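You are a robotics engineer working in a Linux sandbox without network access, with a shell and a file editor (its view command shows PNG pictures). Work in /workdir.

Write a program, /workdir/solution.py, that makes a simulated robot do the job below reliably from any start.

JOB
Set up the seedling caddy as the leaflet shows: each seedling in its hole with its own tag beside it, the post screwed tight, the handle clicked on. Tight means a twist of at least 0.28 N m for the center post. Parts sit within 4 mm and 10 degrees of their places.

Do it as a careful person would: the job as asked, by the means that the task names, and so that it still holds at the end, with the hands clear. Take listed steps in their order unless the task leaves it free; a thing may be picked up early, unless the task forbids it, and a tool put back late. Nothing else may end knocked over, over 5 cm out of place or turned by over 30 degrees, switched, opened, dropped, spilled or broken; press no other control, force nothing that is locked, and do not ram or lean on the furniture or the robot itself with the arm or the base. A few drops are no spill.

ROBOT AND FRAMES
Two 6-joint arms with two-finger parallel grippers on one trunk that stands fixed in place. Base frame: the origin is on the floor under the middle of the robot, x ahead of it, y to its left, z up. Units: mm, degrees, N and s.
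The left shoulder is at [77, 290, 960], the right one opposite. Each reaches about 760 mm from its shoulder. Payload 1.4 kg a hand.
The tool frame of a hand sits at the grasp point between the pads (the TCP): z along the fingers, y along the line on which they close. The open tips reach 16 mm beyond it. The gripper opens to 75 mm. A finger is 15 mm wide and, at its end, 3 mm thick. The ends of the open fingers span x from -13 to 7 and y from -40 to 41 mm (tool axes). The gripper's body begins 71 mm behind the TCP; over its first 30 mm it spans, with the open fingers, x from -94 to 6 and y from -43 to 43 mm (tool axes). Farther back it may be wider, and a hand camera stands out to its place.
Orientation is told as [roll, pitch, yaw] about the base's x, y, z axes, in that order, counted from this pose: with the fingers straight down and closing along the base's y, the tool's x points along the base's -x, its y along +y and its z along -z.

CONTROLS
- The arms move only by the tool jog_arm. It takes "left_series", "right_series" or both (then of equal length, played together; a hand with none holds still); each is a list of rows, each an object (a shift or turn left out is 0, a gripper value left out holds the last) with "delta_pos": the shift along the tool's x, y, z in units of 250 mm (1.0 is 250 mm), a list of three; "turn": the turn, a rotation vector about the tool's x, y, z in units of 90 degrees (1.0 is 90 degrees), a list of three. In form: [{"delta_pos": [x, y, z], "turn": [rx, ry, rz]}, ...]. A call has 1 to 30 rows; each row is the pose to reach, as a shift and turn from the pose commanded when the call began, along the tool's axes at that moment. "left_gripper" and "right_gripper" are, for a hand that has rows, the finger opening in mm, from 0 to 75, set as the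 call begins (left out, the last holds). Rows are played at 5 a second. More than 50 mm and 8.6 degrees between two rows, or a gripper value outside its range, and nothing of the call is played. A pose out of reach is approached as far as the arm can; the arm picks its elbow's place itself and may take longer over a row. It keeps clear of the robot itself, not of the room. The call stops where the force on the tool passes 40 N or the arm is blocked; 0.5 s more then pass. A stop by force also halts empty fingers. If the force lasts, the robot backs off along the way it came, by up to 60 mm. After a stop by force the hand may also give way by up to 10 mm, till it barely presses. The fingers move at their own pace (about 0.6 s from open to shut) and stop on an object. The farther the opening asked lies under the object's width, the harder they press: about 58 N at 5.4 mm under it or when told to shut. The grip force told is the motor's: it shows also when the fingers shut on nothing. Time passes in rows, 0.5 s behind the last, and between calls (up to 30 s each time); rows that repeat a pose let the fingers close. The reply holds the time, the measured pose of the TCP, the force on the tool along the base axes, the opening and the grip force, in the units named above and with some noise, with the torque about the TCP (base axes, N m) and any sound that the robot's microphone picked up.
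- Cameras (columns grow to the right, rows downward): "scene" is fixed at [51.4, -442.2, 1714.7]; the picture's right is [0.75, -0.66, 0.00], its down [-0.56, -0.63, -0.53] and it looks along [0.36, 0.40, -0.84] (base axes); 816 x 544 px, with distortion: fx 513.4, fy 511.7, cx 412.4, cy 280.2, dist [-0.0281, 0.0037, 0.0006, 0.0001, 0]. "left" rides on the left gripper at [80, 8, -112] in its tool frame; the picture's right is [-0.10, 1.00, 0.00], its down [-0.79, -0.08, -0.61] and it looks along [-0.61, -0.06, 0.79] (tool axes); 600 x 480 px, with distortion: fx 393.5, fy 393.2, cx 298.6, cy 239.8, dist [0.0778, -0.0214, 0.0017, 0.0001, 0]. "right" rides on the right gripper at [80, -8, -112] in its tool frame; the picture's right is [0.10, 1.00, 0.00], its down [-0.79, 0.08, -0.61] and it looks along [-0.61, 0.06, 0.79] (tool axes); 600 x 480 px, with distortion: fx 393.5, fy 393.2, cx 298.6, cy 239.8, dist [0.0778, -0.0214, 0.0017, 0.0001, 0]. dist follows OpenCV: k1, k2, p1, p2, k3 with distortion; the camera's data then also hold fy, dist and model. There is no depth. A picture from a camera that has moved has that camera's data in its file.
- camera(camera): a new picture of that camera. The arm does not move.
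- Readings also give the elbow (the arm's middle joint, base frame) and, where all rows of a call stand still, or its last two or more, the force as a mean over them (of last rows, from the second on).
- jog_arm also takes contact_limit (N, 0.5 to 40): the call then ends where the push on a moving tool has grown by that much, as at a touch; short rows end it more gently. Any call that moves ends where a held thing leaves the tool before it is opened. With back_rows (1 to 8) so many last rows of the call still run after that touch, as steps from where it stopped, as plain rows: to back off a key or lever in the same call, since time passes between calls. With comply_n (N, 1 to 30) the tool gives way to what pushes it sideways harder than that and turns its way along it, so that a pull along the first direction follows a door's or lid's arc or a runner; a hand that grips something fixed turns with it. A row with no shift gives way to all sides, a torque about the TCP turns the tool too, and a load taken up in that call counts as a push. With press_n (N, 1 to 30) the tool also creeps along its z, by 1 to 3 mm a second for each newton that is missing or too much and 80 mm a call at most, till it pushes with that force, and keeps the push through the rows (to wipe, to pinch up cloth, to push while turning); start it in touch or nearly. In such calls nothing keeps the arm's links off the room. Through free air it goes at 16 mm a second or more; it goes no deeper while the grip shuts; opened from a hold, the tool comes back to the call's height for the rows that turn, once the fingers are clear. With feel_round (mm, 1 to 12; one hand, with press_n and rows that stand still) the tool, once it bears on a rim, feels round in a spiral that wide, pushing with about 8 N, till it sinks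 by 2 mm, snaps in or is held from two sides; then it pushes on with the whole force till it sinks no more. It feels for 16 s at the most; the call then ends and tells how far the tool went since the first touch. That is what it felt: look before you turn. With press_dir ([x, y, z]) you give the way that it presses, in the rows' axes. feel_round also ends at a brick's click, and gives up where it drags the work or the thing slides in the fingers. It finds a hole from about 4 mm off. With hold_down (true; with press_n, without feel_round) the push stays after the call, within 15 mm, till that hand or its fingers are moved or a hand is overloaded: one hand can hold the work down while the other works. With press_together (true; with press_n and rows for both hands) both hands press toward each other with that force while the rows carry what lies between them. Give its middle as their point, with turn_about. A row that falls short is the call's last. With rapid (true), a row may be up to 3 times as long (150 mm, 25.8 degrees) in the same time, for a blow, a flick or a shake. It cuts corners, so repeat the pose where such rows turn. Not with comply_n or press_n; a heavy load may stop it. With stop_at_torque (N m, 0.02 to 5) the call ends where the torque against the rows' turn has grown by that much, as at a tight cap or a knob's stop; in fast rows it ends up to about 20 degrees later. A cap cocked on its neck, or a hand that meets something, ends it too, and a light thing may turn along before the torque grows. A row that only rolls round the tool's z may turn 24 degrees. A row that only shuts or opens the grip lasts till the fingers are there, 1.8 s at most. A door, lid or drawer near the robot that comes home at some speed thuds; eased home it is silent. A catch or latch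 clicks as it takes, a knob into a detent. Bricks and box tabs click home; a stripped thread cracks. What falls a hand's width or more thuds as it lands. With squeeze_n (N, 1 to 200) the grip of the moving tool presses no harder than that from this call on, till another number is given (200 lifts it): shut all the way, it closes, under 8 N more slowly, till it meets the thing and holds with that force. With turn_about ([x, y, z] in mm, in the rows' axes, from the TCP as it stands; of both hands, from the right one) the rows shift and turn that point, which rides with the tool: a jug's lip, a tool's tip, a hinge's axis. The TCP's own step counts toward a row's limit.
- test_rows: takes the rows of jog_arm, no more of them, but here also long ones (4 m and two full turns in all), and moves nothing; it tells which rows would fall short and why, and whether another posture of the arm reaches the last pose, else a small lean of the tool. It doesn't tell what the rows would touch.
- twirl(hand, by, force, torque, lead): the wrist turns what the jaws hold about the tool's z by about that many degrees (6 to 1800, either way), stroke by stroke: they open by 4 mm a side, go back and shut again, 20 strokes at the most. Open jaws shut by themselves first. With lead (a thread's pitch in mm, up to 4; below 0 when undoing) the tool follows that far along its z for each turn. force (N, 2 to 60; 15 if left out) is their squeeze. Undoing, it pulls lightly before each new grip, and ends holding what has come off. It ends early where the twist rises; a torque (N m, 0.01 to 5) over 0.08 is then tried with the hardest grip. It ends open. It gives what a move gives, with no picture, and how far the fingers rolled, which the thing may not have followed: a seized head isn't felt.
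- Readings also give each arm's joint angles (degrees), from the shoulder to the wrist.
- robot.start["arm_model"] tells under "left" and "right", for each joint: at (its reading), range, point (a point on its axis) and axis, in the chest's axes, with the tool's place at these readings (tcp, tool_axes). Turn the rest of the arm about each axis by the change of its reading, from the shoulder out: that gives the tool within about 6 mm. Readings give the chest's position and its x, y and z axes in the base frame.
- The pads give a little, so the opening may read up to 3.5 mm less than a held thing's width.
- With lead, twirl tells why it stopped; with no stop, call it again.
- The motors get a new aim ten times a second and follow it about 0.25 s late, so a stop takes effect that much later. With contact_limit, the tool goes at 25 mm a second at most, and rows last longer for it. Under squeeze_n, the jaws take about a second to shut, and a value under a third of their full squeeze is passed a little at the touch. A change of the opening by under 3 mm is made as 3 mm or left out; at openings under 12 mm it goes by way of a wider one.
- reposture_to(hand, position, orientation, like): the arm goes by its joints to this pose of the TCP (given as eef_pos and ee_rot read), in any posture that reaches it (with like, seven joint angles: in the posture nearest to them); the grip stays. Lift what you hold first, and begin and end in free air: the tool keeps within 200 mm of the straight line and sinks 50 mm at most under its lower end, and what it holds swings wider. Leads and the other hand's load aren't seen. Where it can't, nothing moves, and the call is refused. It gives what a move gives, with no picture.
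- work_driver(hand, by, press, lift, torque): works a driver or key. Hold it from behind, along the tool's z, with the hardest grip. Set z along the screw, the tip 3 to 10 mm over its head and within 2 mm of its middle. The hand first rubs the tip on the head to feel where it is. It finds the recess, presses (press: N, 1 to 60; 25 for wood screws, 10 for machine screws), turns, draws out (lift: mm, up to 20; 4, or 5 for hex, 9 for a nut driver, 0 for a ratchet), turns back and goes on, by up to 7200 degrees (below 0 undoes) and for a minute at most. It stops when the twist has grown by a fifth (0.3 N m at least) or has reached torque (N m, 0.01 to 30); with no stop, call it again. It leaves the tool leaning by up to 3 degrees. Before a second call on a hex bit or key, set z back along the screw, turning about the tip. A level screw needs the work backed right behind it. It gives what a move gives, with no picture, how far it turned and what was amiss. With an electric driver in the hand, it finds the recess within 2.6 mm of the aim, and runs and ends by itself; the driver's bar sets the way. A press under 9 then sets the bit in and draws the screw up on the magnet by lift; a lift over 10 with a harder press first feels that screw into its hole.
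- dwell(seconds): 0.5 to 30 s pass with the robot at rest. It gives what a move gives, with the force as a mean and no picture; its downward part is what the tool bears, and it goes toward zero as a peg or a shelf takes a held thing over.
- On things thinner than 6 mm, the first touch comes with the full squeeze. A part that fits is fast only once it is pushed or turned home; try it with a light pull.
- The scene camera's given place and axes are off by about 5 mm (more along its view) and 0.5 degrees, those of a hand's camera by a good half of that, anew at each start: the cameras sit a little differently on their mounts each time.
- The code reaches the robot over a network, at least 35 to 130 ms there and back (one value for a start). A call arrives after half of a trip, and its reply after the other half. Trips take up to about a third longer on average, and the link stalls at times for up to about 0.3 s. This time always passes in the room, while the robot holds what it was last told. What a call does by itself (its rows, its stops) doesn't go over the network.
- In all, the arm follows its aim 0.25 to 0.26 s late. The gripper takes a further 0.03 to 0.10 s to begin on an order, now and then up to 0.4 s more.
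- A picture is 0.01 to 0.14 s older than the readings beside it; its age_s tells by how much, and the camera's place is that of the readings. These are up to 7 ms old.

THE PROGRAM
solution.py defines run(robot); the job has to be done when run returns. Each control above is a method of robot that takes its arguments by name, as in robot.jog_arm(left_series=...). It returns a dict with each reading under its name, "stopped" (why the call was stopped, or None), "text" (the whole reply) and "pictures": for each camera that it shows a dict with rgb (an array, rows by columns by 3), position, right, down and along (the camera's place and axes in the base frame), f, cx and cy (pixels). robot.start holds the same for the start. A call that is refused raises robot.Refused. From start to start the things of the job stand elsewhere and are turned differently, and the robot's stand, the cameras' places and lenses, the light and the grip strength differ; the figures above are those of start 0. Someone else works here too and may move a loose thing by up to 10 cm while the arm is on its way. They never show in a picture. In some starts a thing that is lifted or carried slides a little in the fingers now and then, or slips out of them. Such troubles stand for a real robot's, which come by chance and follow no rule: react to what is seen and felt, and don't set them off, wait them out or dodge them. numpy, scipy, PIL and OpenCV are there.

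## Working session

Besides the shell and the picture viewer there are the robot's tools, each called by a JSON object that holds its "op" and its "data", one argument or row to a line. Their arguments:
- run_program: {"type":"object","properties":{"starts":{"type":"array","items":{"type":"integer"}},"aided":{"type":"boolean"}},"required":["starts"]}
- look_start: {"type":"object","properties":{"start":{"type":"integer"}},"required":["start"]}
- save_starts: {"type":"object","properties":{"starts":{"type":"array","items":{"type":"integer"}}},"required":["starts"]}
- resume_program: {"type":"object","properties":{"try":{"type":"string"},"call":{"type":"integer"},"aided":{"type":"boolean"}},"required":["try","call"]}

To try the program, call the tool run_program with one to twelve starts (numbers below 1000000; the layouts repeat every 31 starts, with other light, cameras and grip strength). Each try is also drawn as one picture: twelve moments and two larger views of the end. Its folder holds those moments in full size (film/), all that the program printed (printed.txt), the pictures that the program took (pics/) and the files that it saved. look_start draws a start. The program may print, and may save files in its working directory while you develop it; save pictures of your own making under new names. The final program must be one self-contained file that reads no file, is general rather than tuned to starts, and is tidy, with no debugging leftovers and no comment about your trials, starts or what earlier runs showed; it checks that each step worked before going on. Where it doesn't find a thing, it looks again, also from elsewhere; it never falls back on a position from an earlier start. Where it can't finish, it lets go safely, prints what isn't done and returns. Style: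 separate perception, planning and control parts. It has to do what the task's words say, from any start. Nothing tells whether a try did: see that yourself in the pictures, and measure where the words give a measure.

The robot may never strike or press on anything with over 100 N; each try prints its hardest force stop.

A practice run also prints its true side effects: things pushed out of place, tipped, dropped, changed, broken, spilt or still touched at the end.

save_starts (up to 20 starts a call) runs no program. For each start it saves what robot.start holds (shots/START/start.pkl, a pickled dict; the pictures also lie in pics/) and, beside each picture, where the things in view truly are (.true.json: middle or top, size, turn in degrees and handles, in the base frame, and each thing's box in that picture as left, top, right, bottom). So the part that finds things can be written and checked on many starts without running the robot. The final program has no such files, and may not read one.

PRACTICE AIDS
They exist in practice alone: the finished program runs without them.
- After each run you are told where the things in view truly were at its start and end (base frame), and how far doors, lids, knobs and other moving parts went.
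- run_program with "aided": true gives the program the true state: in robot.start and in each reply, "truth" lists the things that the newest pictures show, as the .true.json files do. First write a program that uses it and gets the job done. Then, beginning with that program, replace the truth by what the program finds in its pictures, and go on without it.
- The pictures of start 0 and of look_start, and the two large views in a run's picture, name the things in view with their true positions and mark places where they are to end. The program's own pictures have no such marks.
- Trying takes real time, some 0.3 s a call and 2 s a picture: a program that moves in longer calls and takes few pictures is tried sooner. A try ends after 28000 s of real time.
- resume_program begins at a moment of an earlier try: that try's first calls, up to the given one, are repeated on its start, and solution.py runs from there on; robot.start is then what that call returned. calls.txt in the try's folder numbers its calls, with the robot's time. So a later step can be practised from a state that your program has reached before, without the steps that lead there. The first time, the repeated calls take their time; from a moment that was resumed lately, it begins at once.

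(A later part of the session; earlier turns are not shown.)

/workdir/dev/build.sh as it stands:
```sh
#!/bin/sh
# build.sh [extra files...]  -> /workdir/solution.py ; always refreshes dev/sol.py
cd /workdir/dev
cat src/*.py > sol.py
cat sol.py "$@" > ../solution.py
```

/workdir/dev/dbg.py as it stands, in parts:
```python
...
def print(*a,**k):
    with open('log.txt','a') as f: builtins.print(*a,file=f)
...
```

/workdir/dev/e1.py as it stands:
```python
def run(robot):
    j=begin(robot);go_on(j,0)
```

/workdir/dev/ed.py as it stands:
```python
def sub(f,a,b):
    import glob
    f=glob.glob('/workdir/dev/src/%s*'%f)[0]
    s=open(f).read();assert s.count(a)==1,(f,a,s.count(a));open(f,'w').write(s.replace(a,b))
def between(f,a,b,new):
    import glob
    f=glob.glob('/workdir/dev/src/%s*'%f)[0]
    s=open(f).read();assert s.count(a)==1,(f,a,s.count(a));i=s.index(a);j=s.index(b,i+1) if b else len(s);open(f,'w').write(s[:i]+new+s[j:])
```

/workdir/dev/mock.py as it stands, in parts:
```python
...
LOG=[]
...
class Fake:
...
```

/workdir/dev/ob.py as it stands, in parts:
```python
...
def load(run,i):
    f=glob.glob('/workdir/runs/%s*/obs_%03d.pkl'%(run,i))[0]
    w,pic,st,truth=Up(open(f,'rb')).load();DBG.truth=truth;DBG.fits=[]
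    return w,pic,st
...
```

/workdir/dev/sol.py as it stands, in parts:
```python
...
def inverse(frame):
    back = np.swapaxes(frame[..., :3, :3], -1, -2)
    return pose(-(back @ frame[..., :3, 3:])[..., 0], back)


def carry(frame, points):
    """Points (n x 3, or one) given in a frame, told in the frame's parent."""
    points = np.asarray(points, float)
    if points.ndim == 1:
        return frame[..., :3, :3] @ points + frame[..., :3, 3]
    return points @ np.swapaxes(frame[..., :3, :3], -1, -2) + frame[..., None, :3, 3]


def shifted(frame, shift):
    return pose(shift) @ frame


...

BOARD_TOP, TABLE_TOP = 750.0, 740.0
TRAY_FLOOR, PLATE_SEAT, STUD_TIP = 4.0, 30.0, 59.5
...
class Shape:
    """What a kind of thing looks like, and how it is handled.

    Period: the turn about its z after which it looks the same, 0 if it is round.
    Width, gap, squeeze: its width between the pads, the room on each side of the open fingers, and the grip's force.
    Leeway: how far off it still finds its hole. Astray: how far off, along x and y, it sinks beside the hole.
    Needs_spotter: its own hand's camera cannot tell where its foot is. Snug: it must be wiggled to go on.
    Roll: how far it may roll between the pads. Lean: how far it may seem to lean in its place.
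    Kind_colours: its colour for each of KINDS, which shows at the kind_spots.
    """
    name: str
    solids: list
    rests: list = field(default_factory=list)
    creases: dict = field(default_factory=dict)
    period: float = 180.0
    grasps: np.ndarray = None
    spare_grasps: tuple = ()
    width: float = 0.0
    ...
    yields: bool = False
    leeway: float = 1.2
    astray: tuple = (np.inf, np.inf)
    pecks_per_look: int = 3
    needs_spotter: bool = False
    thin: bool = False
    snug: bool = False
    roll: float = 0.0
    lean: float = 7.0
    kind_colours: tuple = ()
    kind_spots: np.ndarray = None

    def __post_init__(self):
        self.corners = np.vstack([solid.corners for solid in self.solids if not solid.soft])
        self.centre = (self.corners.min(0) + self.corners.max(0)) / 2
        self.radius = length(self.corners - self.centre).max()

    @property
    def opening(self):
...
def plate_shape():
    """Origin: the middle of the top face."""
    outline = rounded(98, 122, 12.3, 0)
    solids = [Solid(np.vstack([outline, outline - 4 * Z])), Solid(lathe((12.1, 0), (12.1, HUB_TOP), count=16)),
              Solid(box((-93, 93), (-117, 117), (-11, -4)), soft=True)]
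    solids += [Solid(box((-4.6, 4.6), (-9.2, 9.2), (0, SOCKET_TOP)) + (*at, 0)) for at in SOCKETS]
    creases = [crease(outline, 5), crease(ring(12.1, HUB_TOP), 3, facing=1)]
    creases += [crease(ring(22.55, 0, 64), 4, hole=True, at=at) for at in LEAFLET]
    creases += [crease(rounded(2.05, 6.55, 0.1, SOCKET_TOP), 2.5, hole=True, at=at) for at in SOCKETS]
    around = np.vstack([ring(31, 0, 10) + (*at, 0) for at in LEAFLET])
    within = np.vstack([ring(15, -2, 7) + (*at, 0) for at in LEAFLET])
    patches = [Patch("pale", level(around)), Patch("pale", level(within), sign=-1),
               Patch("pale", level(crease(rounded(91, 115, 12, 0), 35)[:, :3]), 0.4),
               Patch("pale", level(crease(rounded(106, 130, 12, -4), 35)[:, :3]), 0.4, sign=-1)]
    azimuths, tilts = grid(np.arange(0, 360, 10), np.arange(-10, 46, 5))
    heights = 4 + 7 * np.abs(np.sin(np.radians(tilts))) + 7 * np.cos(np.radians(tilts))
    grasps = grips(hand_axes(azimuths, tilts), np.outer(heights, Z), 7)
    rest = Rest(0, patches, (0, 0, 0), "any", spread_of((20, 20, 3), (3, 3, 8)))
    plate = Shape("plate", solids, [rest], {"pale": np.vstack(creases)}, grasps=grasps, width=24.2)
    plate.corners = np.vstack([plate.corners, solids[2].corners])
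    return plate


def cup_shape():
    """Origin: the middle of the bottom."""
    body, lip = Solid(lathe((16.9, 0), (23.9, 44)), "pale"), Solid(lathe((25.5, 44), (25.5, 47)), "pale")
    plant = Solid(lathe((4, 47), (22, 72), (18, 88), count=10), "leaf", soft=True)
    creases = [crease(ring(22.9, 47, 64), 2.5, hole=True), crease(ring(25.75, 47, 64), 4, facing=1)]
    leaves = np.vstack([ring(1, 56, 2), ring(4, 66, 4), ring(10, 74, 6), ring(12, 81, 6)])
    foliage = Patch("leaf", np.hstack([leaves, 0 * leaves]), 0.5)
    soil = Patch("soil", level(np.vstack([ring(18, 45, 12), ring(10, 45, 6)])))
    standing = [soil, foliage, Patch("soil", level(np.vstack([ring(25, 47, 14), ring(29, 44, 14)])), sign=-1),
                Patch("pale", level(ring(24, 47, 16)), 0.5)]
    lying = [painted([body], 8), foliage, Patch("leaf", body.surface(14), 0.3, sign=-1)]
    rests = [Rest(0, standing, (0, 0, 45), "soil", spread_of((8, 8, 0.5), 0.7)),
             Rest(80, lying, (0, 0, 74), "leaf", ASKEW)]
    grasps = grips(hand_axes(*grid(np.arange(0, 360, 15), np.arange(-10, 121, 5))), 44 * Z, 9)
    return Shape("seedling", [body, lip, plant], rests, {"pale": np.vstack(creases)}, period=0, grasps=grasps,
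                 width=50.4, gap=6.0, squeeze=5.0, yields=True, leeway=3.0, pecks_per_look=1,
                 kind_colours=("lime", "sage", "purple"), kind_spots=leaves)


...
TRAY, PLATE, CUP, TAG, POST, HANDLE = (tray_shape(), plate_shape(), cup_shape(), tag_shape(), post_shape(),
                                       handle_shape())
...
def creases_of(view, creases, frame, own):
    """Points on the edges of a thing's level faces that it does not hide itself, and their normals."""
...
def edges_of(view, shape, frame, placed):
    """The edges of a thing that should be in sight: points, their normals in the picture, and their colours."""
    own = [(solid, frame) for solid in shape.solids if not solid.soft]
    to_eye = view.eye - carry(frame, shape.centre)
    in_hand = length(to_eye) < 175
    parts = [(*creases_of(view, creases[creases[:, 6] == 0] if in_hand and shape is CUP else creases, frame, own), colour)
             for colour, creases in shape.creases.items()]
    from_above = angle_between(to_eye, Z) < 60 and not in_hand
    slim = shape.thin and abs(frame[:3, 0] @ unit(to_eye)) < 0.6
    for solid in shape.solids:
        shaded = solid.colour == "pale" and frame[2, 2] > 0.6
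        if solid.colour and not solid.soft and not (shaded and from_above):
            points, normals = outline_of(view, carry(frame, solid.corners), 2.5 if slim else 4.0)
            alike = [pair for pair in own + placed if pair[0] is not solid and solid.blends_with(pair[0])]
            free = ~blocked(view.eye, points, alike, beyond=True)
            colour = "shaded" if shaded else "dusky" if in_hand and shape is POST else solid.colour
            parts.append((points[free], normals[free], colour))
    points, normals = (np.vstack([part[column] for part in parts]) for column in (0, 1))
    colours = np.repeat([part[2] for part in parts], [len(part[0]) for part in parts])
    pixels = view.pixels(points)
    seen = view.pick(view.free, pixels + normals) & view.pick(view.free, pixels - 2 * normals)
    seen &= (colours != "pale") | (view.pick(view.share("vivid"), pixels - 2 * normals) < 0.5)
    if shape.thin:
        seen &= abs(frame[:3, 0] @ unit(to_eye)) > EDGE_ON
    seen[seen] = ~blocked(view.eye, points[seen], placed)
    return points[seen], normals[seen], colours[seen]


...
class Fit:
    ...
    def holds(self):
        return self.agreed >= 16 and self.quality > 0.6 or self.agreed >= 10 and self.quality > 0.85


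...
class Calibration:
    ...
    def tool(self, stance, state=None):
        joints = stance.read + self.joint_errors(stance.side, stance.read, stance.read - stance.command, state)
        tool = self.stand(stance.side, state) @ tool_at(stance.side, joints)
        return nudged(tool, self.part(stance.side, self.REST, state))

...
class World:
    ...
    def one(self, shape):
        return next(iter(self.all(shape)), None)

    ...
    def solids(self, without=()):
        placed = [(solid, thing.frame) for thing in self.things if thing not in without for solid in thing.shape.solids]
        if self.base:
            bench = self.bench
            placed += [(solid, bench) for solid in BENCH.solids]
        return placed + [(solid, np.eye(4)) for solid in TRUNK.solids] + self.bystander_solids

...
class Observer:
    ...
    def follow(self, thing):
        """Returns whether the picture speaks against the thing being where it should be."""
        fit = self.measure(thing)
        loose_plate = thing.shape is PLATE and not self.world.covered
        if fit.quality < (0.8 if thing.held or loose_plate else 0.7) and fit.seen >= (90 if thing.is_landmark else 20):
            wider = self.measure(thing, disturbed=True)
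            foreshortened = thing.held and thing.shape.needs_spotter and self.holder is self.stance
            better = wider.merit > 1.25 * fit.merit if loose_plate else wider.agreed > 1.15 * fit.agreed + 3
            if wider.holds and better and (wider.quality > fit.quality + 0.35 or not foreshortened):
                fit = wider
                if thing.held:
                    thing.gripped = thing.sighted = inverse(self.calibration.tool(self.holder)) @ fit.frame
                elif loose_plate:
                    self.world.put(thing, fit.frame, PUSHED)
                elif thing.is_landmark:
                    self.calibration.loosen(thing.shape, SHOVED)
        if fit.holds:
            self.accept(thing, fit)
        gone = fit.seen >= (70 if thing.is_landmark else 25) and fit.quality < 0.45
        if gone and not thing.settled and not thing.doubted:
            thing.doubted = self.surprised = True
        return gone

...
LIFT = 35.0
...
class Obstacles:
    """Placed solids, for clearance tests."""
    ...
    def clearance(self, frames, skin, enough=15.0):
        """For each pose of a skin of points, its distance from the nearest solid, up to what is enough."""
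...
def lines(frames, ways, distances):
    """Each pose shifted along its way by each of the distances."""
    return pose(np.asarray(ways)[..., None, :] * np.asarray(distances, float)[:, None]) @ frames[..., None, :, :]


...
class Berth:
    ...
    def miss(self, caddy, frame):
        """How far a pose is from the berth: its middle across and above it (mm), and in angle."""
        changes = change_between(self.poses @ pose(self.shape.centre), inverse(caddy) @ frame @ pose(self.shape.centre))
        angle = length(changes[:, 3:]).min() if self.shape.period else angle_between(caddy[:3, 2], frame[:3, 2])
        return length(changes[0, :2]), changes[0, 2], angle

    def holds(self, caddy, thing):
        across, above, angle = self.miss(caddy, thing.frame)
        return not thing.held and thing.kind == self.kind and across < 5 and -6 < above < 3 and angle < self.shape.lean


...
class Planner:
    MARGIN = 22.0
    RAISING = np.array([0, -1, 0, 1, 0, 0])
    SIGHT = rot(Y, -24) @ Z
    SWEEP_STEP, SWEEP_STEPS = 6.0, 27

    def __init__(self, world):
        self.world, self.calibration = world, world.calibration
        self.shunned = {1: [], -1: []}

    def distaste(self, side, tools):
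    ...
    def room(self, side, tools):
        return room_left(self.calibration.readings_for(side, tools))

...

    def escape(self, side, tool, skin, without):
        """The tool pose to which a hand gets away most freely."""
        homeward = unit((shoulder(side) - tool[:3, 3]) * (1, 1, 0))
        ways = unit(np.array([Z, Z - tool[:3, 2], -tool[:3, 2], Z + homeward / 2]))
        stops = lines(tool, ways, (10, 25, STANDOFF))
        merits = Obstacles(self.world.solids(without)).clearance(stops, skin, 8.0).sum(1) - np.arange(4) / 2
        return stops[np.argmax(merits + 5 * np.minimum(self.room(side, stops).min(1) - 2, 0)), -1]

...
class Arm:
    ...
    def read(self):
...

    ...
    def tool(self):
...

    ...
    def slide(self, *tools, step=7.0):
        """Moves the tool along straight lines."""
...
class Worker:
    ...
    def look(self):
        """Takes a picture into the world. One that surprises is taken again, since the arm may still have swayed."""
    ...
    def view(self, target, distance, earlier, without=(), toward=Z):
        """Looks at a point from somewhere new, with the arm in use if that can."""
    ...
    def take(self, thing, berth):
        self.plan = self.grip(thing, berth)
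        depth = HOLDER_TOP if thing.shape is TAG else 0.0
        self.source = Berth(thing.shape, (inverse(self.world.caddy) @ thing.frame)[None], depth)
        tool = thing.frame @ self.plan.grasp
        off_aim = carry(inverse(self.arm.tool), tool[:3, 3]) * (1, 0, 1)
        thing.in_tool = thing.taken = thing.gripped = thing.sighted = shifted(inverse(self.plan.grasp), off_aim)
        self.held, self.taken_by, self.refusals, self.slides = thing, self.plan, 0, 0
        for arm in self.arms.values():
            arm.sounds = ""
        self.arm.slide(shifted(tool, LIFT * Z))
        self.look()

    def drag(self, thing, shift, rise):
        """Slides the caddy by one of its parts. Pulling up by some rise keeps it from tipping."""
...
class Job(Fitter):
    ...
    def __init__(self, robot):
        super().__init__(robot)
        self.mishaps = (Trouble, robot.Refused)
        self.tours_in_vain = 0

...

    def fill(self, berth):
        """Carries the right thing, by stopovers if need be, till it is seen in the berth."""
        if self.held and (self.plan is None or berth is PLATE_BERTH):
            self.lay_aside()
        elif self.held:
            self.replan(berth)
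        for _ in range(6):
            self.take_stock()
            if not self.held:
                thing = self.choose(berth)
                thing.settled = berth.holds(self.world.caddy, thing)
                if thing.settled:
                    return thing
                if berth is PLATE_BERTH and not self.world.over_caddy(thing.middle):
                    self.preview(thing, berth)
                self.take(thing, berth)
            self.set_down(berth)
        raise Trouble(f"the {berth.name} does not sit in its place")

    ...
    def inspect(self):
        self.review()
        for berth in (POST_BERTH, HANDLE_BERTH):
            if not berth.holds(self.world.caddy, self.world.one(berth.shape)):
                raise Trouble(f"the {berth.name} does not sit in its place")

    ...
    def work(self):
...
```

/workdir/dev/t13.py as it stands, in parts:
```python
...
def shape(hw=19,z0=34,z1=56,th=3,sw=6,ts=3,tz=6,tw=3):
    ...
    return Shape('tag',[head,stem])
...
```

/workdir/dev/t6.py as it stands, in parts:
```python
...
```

View /workdir/v/m.png

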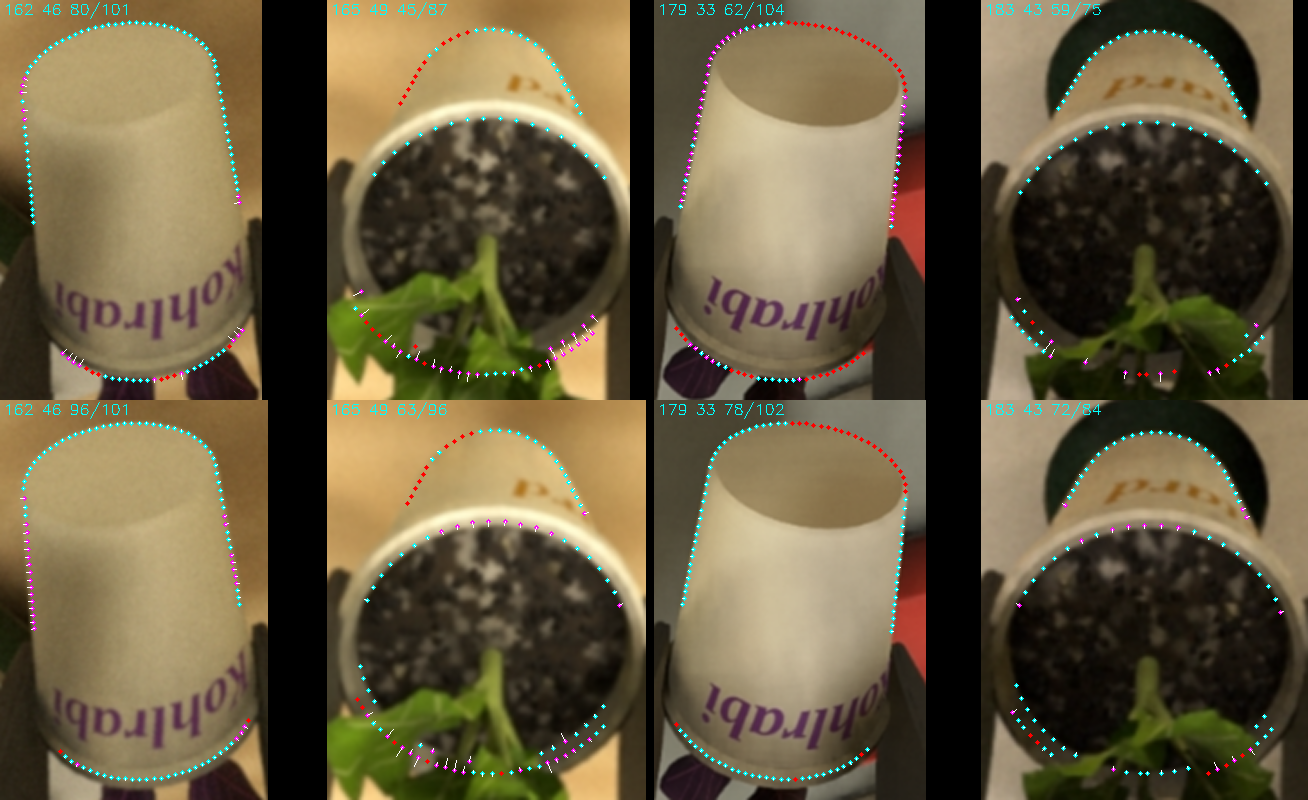

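```bash
cd /workdir/dev; cat > /tmp/p2.py <<'E'
from ed import *
sub('40','''    parts = [(*creases_of(view, creases[creases[:, 6] == 0] if in_hand and shape is CUP else creases, frame, own), colour)
             for colour, creases in shape.creases.items()]
''','''    parts = []
    for colour, creases in shape.creases.items():
        faint = (creases[:, 6] != 0) & in_hand & (shape is CUP)
        parts.append((*creases_of(view, creases[~faint], frame, own), colour))
''')
sub('20','''    Roll: how far it may roll between the pads. Lean: how far it may seem to lean in its place.
''','''    Roll: how far it may roll between the pads. Lean: how far it may seem to lean in its place.
    Proof: by how much a fit of its own hand's camera must be better to show that it has slid in the fingers.
''')
sub('20','''    lean: float = 7.0
''','''    lean: float = 7.0
    proof: float = 0.35
''')
sub('20','grasps=grasps, width=24.2)','grasps=grasps, width=24.2, proof=0.0)')
sub('20','leeway=3.0, pecks_per_look=1,','leeway=3.0, pecks_per_look=1, proof=0.2,')
sub('47','''            foreshortened = thing.held and thing.shape.needs_spotter and self.holder is self.stance
''','''            in_own_hand = thing.held and self.holder is self.stance
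''')
sub('47','(wider.quality > fit.quality + 0.35 or not foreshortened)','(wider.quality > fit.quality + thing.shape.proof or not in_own_hand)')
sub('70','''    def fill(self, berth):
''','''    def sits(self, thing, berth):
        """Whether a thing is in its berth. One that seems to be just out of it is first looked at more closely."""
        earlier = []
        for slant in self.SLANTS[:2]:
            if berth.holds(self.world.caddy, thing) or berth.miss(self.world.caddy, thing.frame)[0] > 10:
                break
            self.view(thing.middle, max(200, 2 * thing.shape.radius), earlier, [thing], slant)
        return berth.holds(self.world.caddy, thing)

    def fill(self, berth):
''')
sub('70','thing.settled = berth.holds(self.world.caddy, thing)','thing.settled = self.sits(thing, berth)')
sub('70','''            if not berth.holds(self.world.caddy, self.world.one(berth.shape)):''','''            if not self.sits(self.world.one(berth.shape), berth):''')
sub('70','(Trouble, robot.Refused)','(Trouble, robot.Refused, np.linalg.LinAlgError)')
sub('60','''        self.arm.slide(shifted(tool, LIFT * Z))
        self.look()

    def drag''','''        self.arm.slide(*self.planner.lift(self.arm.side, tool, self.skin, thing))
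        self.look()

    def drag''')
sub('50','''    def escape(self''','''    def lift(self, side, tool, skin, thing):
        """The tool poses by which a thing is lifted: straight up, or inward from the table's edge if there is room."""
        margin = carry(inverse(self.world.bench), thing.middle)[0] - TABLE_EDGE
        clear, inward = shifted(tool, LIFT / 2 * Z), LIFT / 2 * Z + (self.SAFE_MARGIN - margin) * X
        stops = lines(clear, inward, np.linspace(0, 1, 6))
        if margin < self.SAFE_MARGIN - 20 and self.room(side, stops).min() > 3:
            if Obstacles(self.world.solids([thing])).clearance(stops[1:], skin, 8.0).min() > 5:
                return clear, stops[-1]
        return (shifted(tool, LIFT * Z),)

    def escape(self''')
sub('50','''    MARGIN = 22.0
''','''    MARGIN, SAFE_MARGIN = 22.0, 75.0
''')
sub('20','BOARD_TOP, TABLE_TOP = 750.0, 740.0','BOARD_TOP, TABLE_TOP, TABLE_EDGE = 750.0, 740.0, -225.0')
E
PYTHONPATH=. python3 /tmp/p2.py; ./build.sh; grep -n "TABLE_EDGE\|table = " src/*; awk 'length>120' sol.py; python3 - <<'E'
import glob,json
for s in (0,2,7,12,21):
    for f in glob.glob('/workdir/shots/%d/pics/*scene.true.json'%s)[:1]:
        print(s,[x for x in json.load(open(f)) if 'board' in x['name'] or 'table' in x['name']][:2] if isinstance(json.load(open(f)),list) else list(json.load(open(f)))[:5])
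E
```

```text
src/20_shapes.py:7:BOARD_TOP, TABLE_TOP, TABLE_EDGE = 750.0, 740.0, -225.0
src/20_shapes.py:289:    table = box((-400, 600), (-1200, 900), (-200, TABLE_TOP - BOARD_TOP))
src/40_perception.py:233:    suitable = (here >= before) & (here > after) & (here > 2.5) & (np.abs(offsets) <= reach[:, None])
src/50_planning.py:360:        margin = carry(inverse(self.world.bench), thing.middle)[0] - TABLE_EDGE
0 ['time_s', 'things']
2 ['time_s', 'things']
7 ['time_s', 'things']
12 ['time_s', 'things']
21 ['time_s', 'things']
```

```bash
cd /workdir/dev; cat > /tmp/m2.py <<'E'
import sys
sys.argv=sys.argv
exec(open('/workdir/dev/mock.py').read().split("if __name__")[0])
_l=Planner.lift
def l(s,side,tool,skin,thing):
    r=_l(s,side,tool,skin,thing)
    m=carry(inverse(s.world.bench),thing.middle)[0]-TABLE_EDGE
    if m<55: LOG.append('[%s m%d %s]'%(thing.name,m,(r[-1]-tool)[:3,3].round().tolist()))
    return r
Planner.lift=l
for K in map(int,sys.argv[1:]):
    t0=time.time();r=Fake();r.job=Job(r);LOG.clear();r.job.work();builtins.print(K,r.n,'%.0fs'%(time.time()-t0),' '.join(x for x in LOG if x[0]!='(' or 'no' in x)[:420],flush=True)
E
(python3 /tmp/m2.py 0 2 3 7 9 10 > /tmp/ma.txt 2>&1 & python3 /tmp/m2.py 14 19 25 27 29 30 > /tmp/mb.txt 2>&1; wait); cat /tmp/ma.txt /tmp/mb.txt
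```

```text
0 318 9s [post m19 [0.0, 0.0, 35.0]] [handle m54 [21.0, 0.0, 35.0]] The caddy is set up.
2 346 9s [handle m9 [65.0, 0.0, 35.0]] The caddy is set up.
3 324 10s [handle m17 [58.0, 0.0, 35.0]] The caddy is set up.
7 359 15s [post m21 [54.0, 0.0, 35.0]] The caddy is set up.
9 316 8s [post m17 [58.0, 0.0, 35.0]] The caddy is set up.
10 347 13s [handle m51 [24.0, 0.0, 35.0]] The caddy is set up.
14 328 10s [post m34 [41.0, 0.0, 35.0]] [handle m15 [59.0, 0.0, 35.0]] The caddy is set up.
19 326 10s [handle m9 [65.0, 0.0, 35.0]] The caddy is set up.
25 176 2s Trouble: the seedling is not to be seen Trouble: the seedling is not to be seen Trouble: the seedling is not to be seen Trouble: the seedling is not to be seen Trouble: the seedling is not to be seen Trouble: the seedling is not to be seen Trouble: the seedling is not to be seen Trouble: the seedling is not to be seen Trouble: the seedling is not to be seen Trouble: the seedling is not to be seen Not done: lay the pl
27 327 10s [post m31 [44.0, 0.0, 35.0]] The caddy is set up.
29 320 8s [post m20 [0.0, 0.0, 35.0]] The caddy is set up.
30 346 12s [handle m30 [44.0, 0.0, 35.0]] The caddy is set up.
```

```bash
cd /workdir/dev; cat > /tmp/p3.py <<'E'
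from ed import *
between('50','    def lift(self','    def escape(self','''    def lift(self, side, tool, skin, thing):
        """The tool poses by which a thing is lifted: straight up, or inward from the table's edge if there is room."""
        inward = TABLE_EDGE + self.SAFE_MARGIN - carry(inverse(self.world.bench), thing.middle)[0]
        for rise in (15, 25, LIFT) if inward > 20 else ():
            stops = lines(shifted(tool, rise * Z), (LIFT - rise) * Z + inward * X, np.linspace(0, 1, 6))
            gaps = Obstacles(self.world.solids([thing])).clearance(stops[1:], skin, 8.0)
            if gaps.min() > 5 and self.room(side, stops).min() > 3:
                return stops[0], stops[-1]
        return (shifted(tool, LIFT * Z),)

''')
E
PYTHONPATH=. python3 /tmp/p3.py; ./build.sh; sed -i 's/(r\[-1\]-tool)\[:3,3\].round().tolist()/[(x-tool)[:3,3].round().tolist() for x in r]/' /tmp/m2.py; (python3 /tmp/m2.py 0 2 3 7 9 > /tmp/ma.txt 2>&1 & python3 /tmp/m2.py 14 11 27 29 28 > /tmp/mb.txt 2>&1; wait); cat /tmp/ma.txt /tmp/mb.txt
```

```text
0 318 9s [post m19 [[0.0, 0.0, 35.0]]] [handle m54 [[0.0, 0.0, 15.0], [21.0, 0.0, 35.0]]] The caddy is set up.
2 346 9s [handle m9 [[0.0, 0.0, 15.0], [65.0, 0.0, 35.0]]] The caddy is set up.
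3 324 10s [handle m17 [[0.0, 0.0, 15.0], [58.0, 0.0, 35.0]]] The caddy is set up.
7 359 16s [post m21 [[0.0, 0.0, 15.0], [54.0, 0.0, 35.0]]] The caddy is set up.
9 316 8s [post m17 [[0.0, 0.0, 15.0], [58.0, 0.0, 35.0]]] The caddy is set up.
14 328 10s [post m34 [[0.0, 0.0, 15.0], [41.0, 0.0, 35.0]]] [handle m15 [[0.0, 0.0, 15.0], [59.0, 0.0, 35.0]]] The caddy is set up.
11 339 10s [post m31 [[0.0, 0.0, 15.0], [44.0, 0.0, 35.0]]] The caddy is set up.
27 327 10s [post m31 [[0.0, 0.0, 15.0], [44.0, 0.0, 35.0]]] The caddy is set up.
29 320 8s [post m20 [[0.0, 0.0, 25.0], [55.0, 0.0, 35.0]]] The caddy is set up.
28 326 14s [post m41 [[0.0, 0.0, 15.0], [34.0, 0.0, 35.0]]] The caddy is set up.
```

```bash
cd /workdir/dev; cat > /tmp/m3.py <<'E'
import sys
exec(open('/workdir/dev/mock.py').read().split("if __name__")[0])
_l=Planner.lift
def l(s,side,tool,skin,thing):
    r=_l(s,side,tool,skin,thing)
    if thing.shape is POST:
        inward=TABLE_EDGE+75-carry(inverse(s.world.bench),thing.middle)[0]
        for rise in (15,25,35):
            stops = lines(shifted(tool, rise * Z), (LIFT - rise) * Z + inward * X, np.linspace(0, 1, 6))
            builtins.print(rise,Obstacles(s.world.solids([thing])).clearance(stops[1:], skin, 8.0).round(1),s.room(side,stops).round(1),tool[:3,3].round(),tool[:3,2].round(2))
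    return r
Planner.lift=l
K=0;r=Fake();r.job=Job(r);r.job.work()
E
python3 /tmp/m3.py
```

```text
15 [ 6.8  7.3  3.8 -0.5 -0.2] [42.7 40.6 38.4 36.2 34.  31.7] [330. 269. 761.] [-0.17  0.17 -0.97]
25 [ 8.   7.3  5.8 -0.5 -0.2] [40.8 39.1 37.3 35.5 33.6 31.7] [330. 269. 761.] [-0.17  0.17 -0.97]
35 [ 8.   8.   7.5  1.5 -0.2] [38.9 37.6 36.2 34.8 33.3 31.7] [330. 269. 761.] [-0.17  0.17 -0.97]
```

```bash
cd /workdir/dev; cp -r src src_v9; ./build.sh dbg.py e1.py
```

```text
(no output)
```

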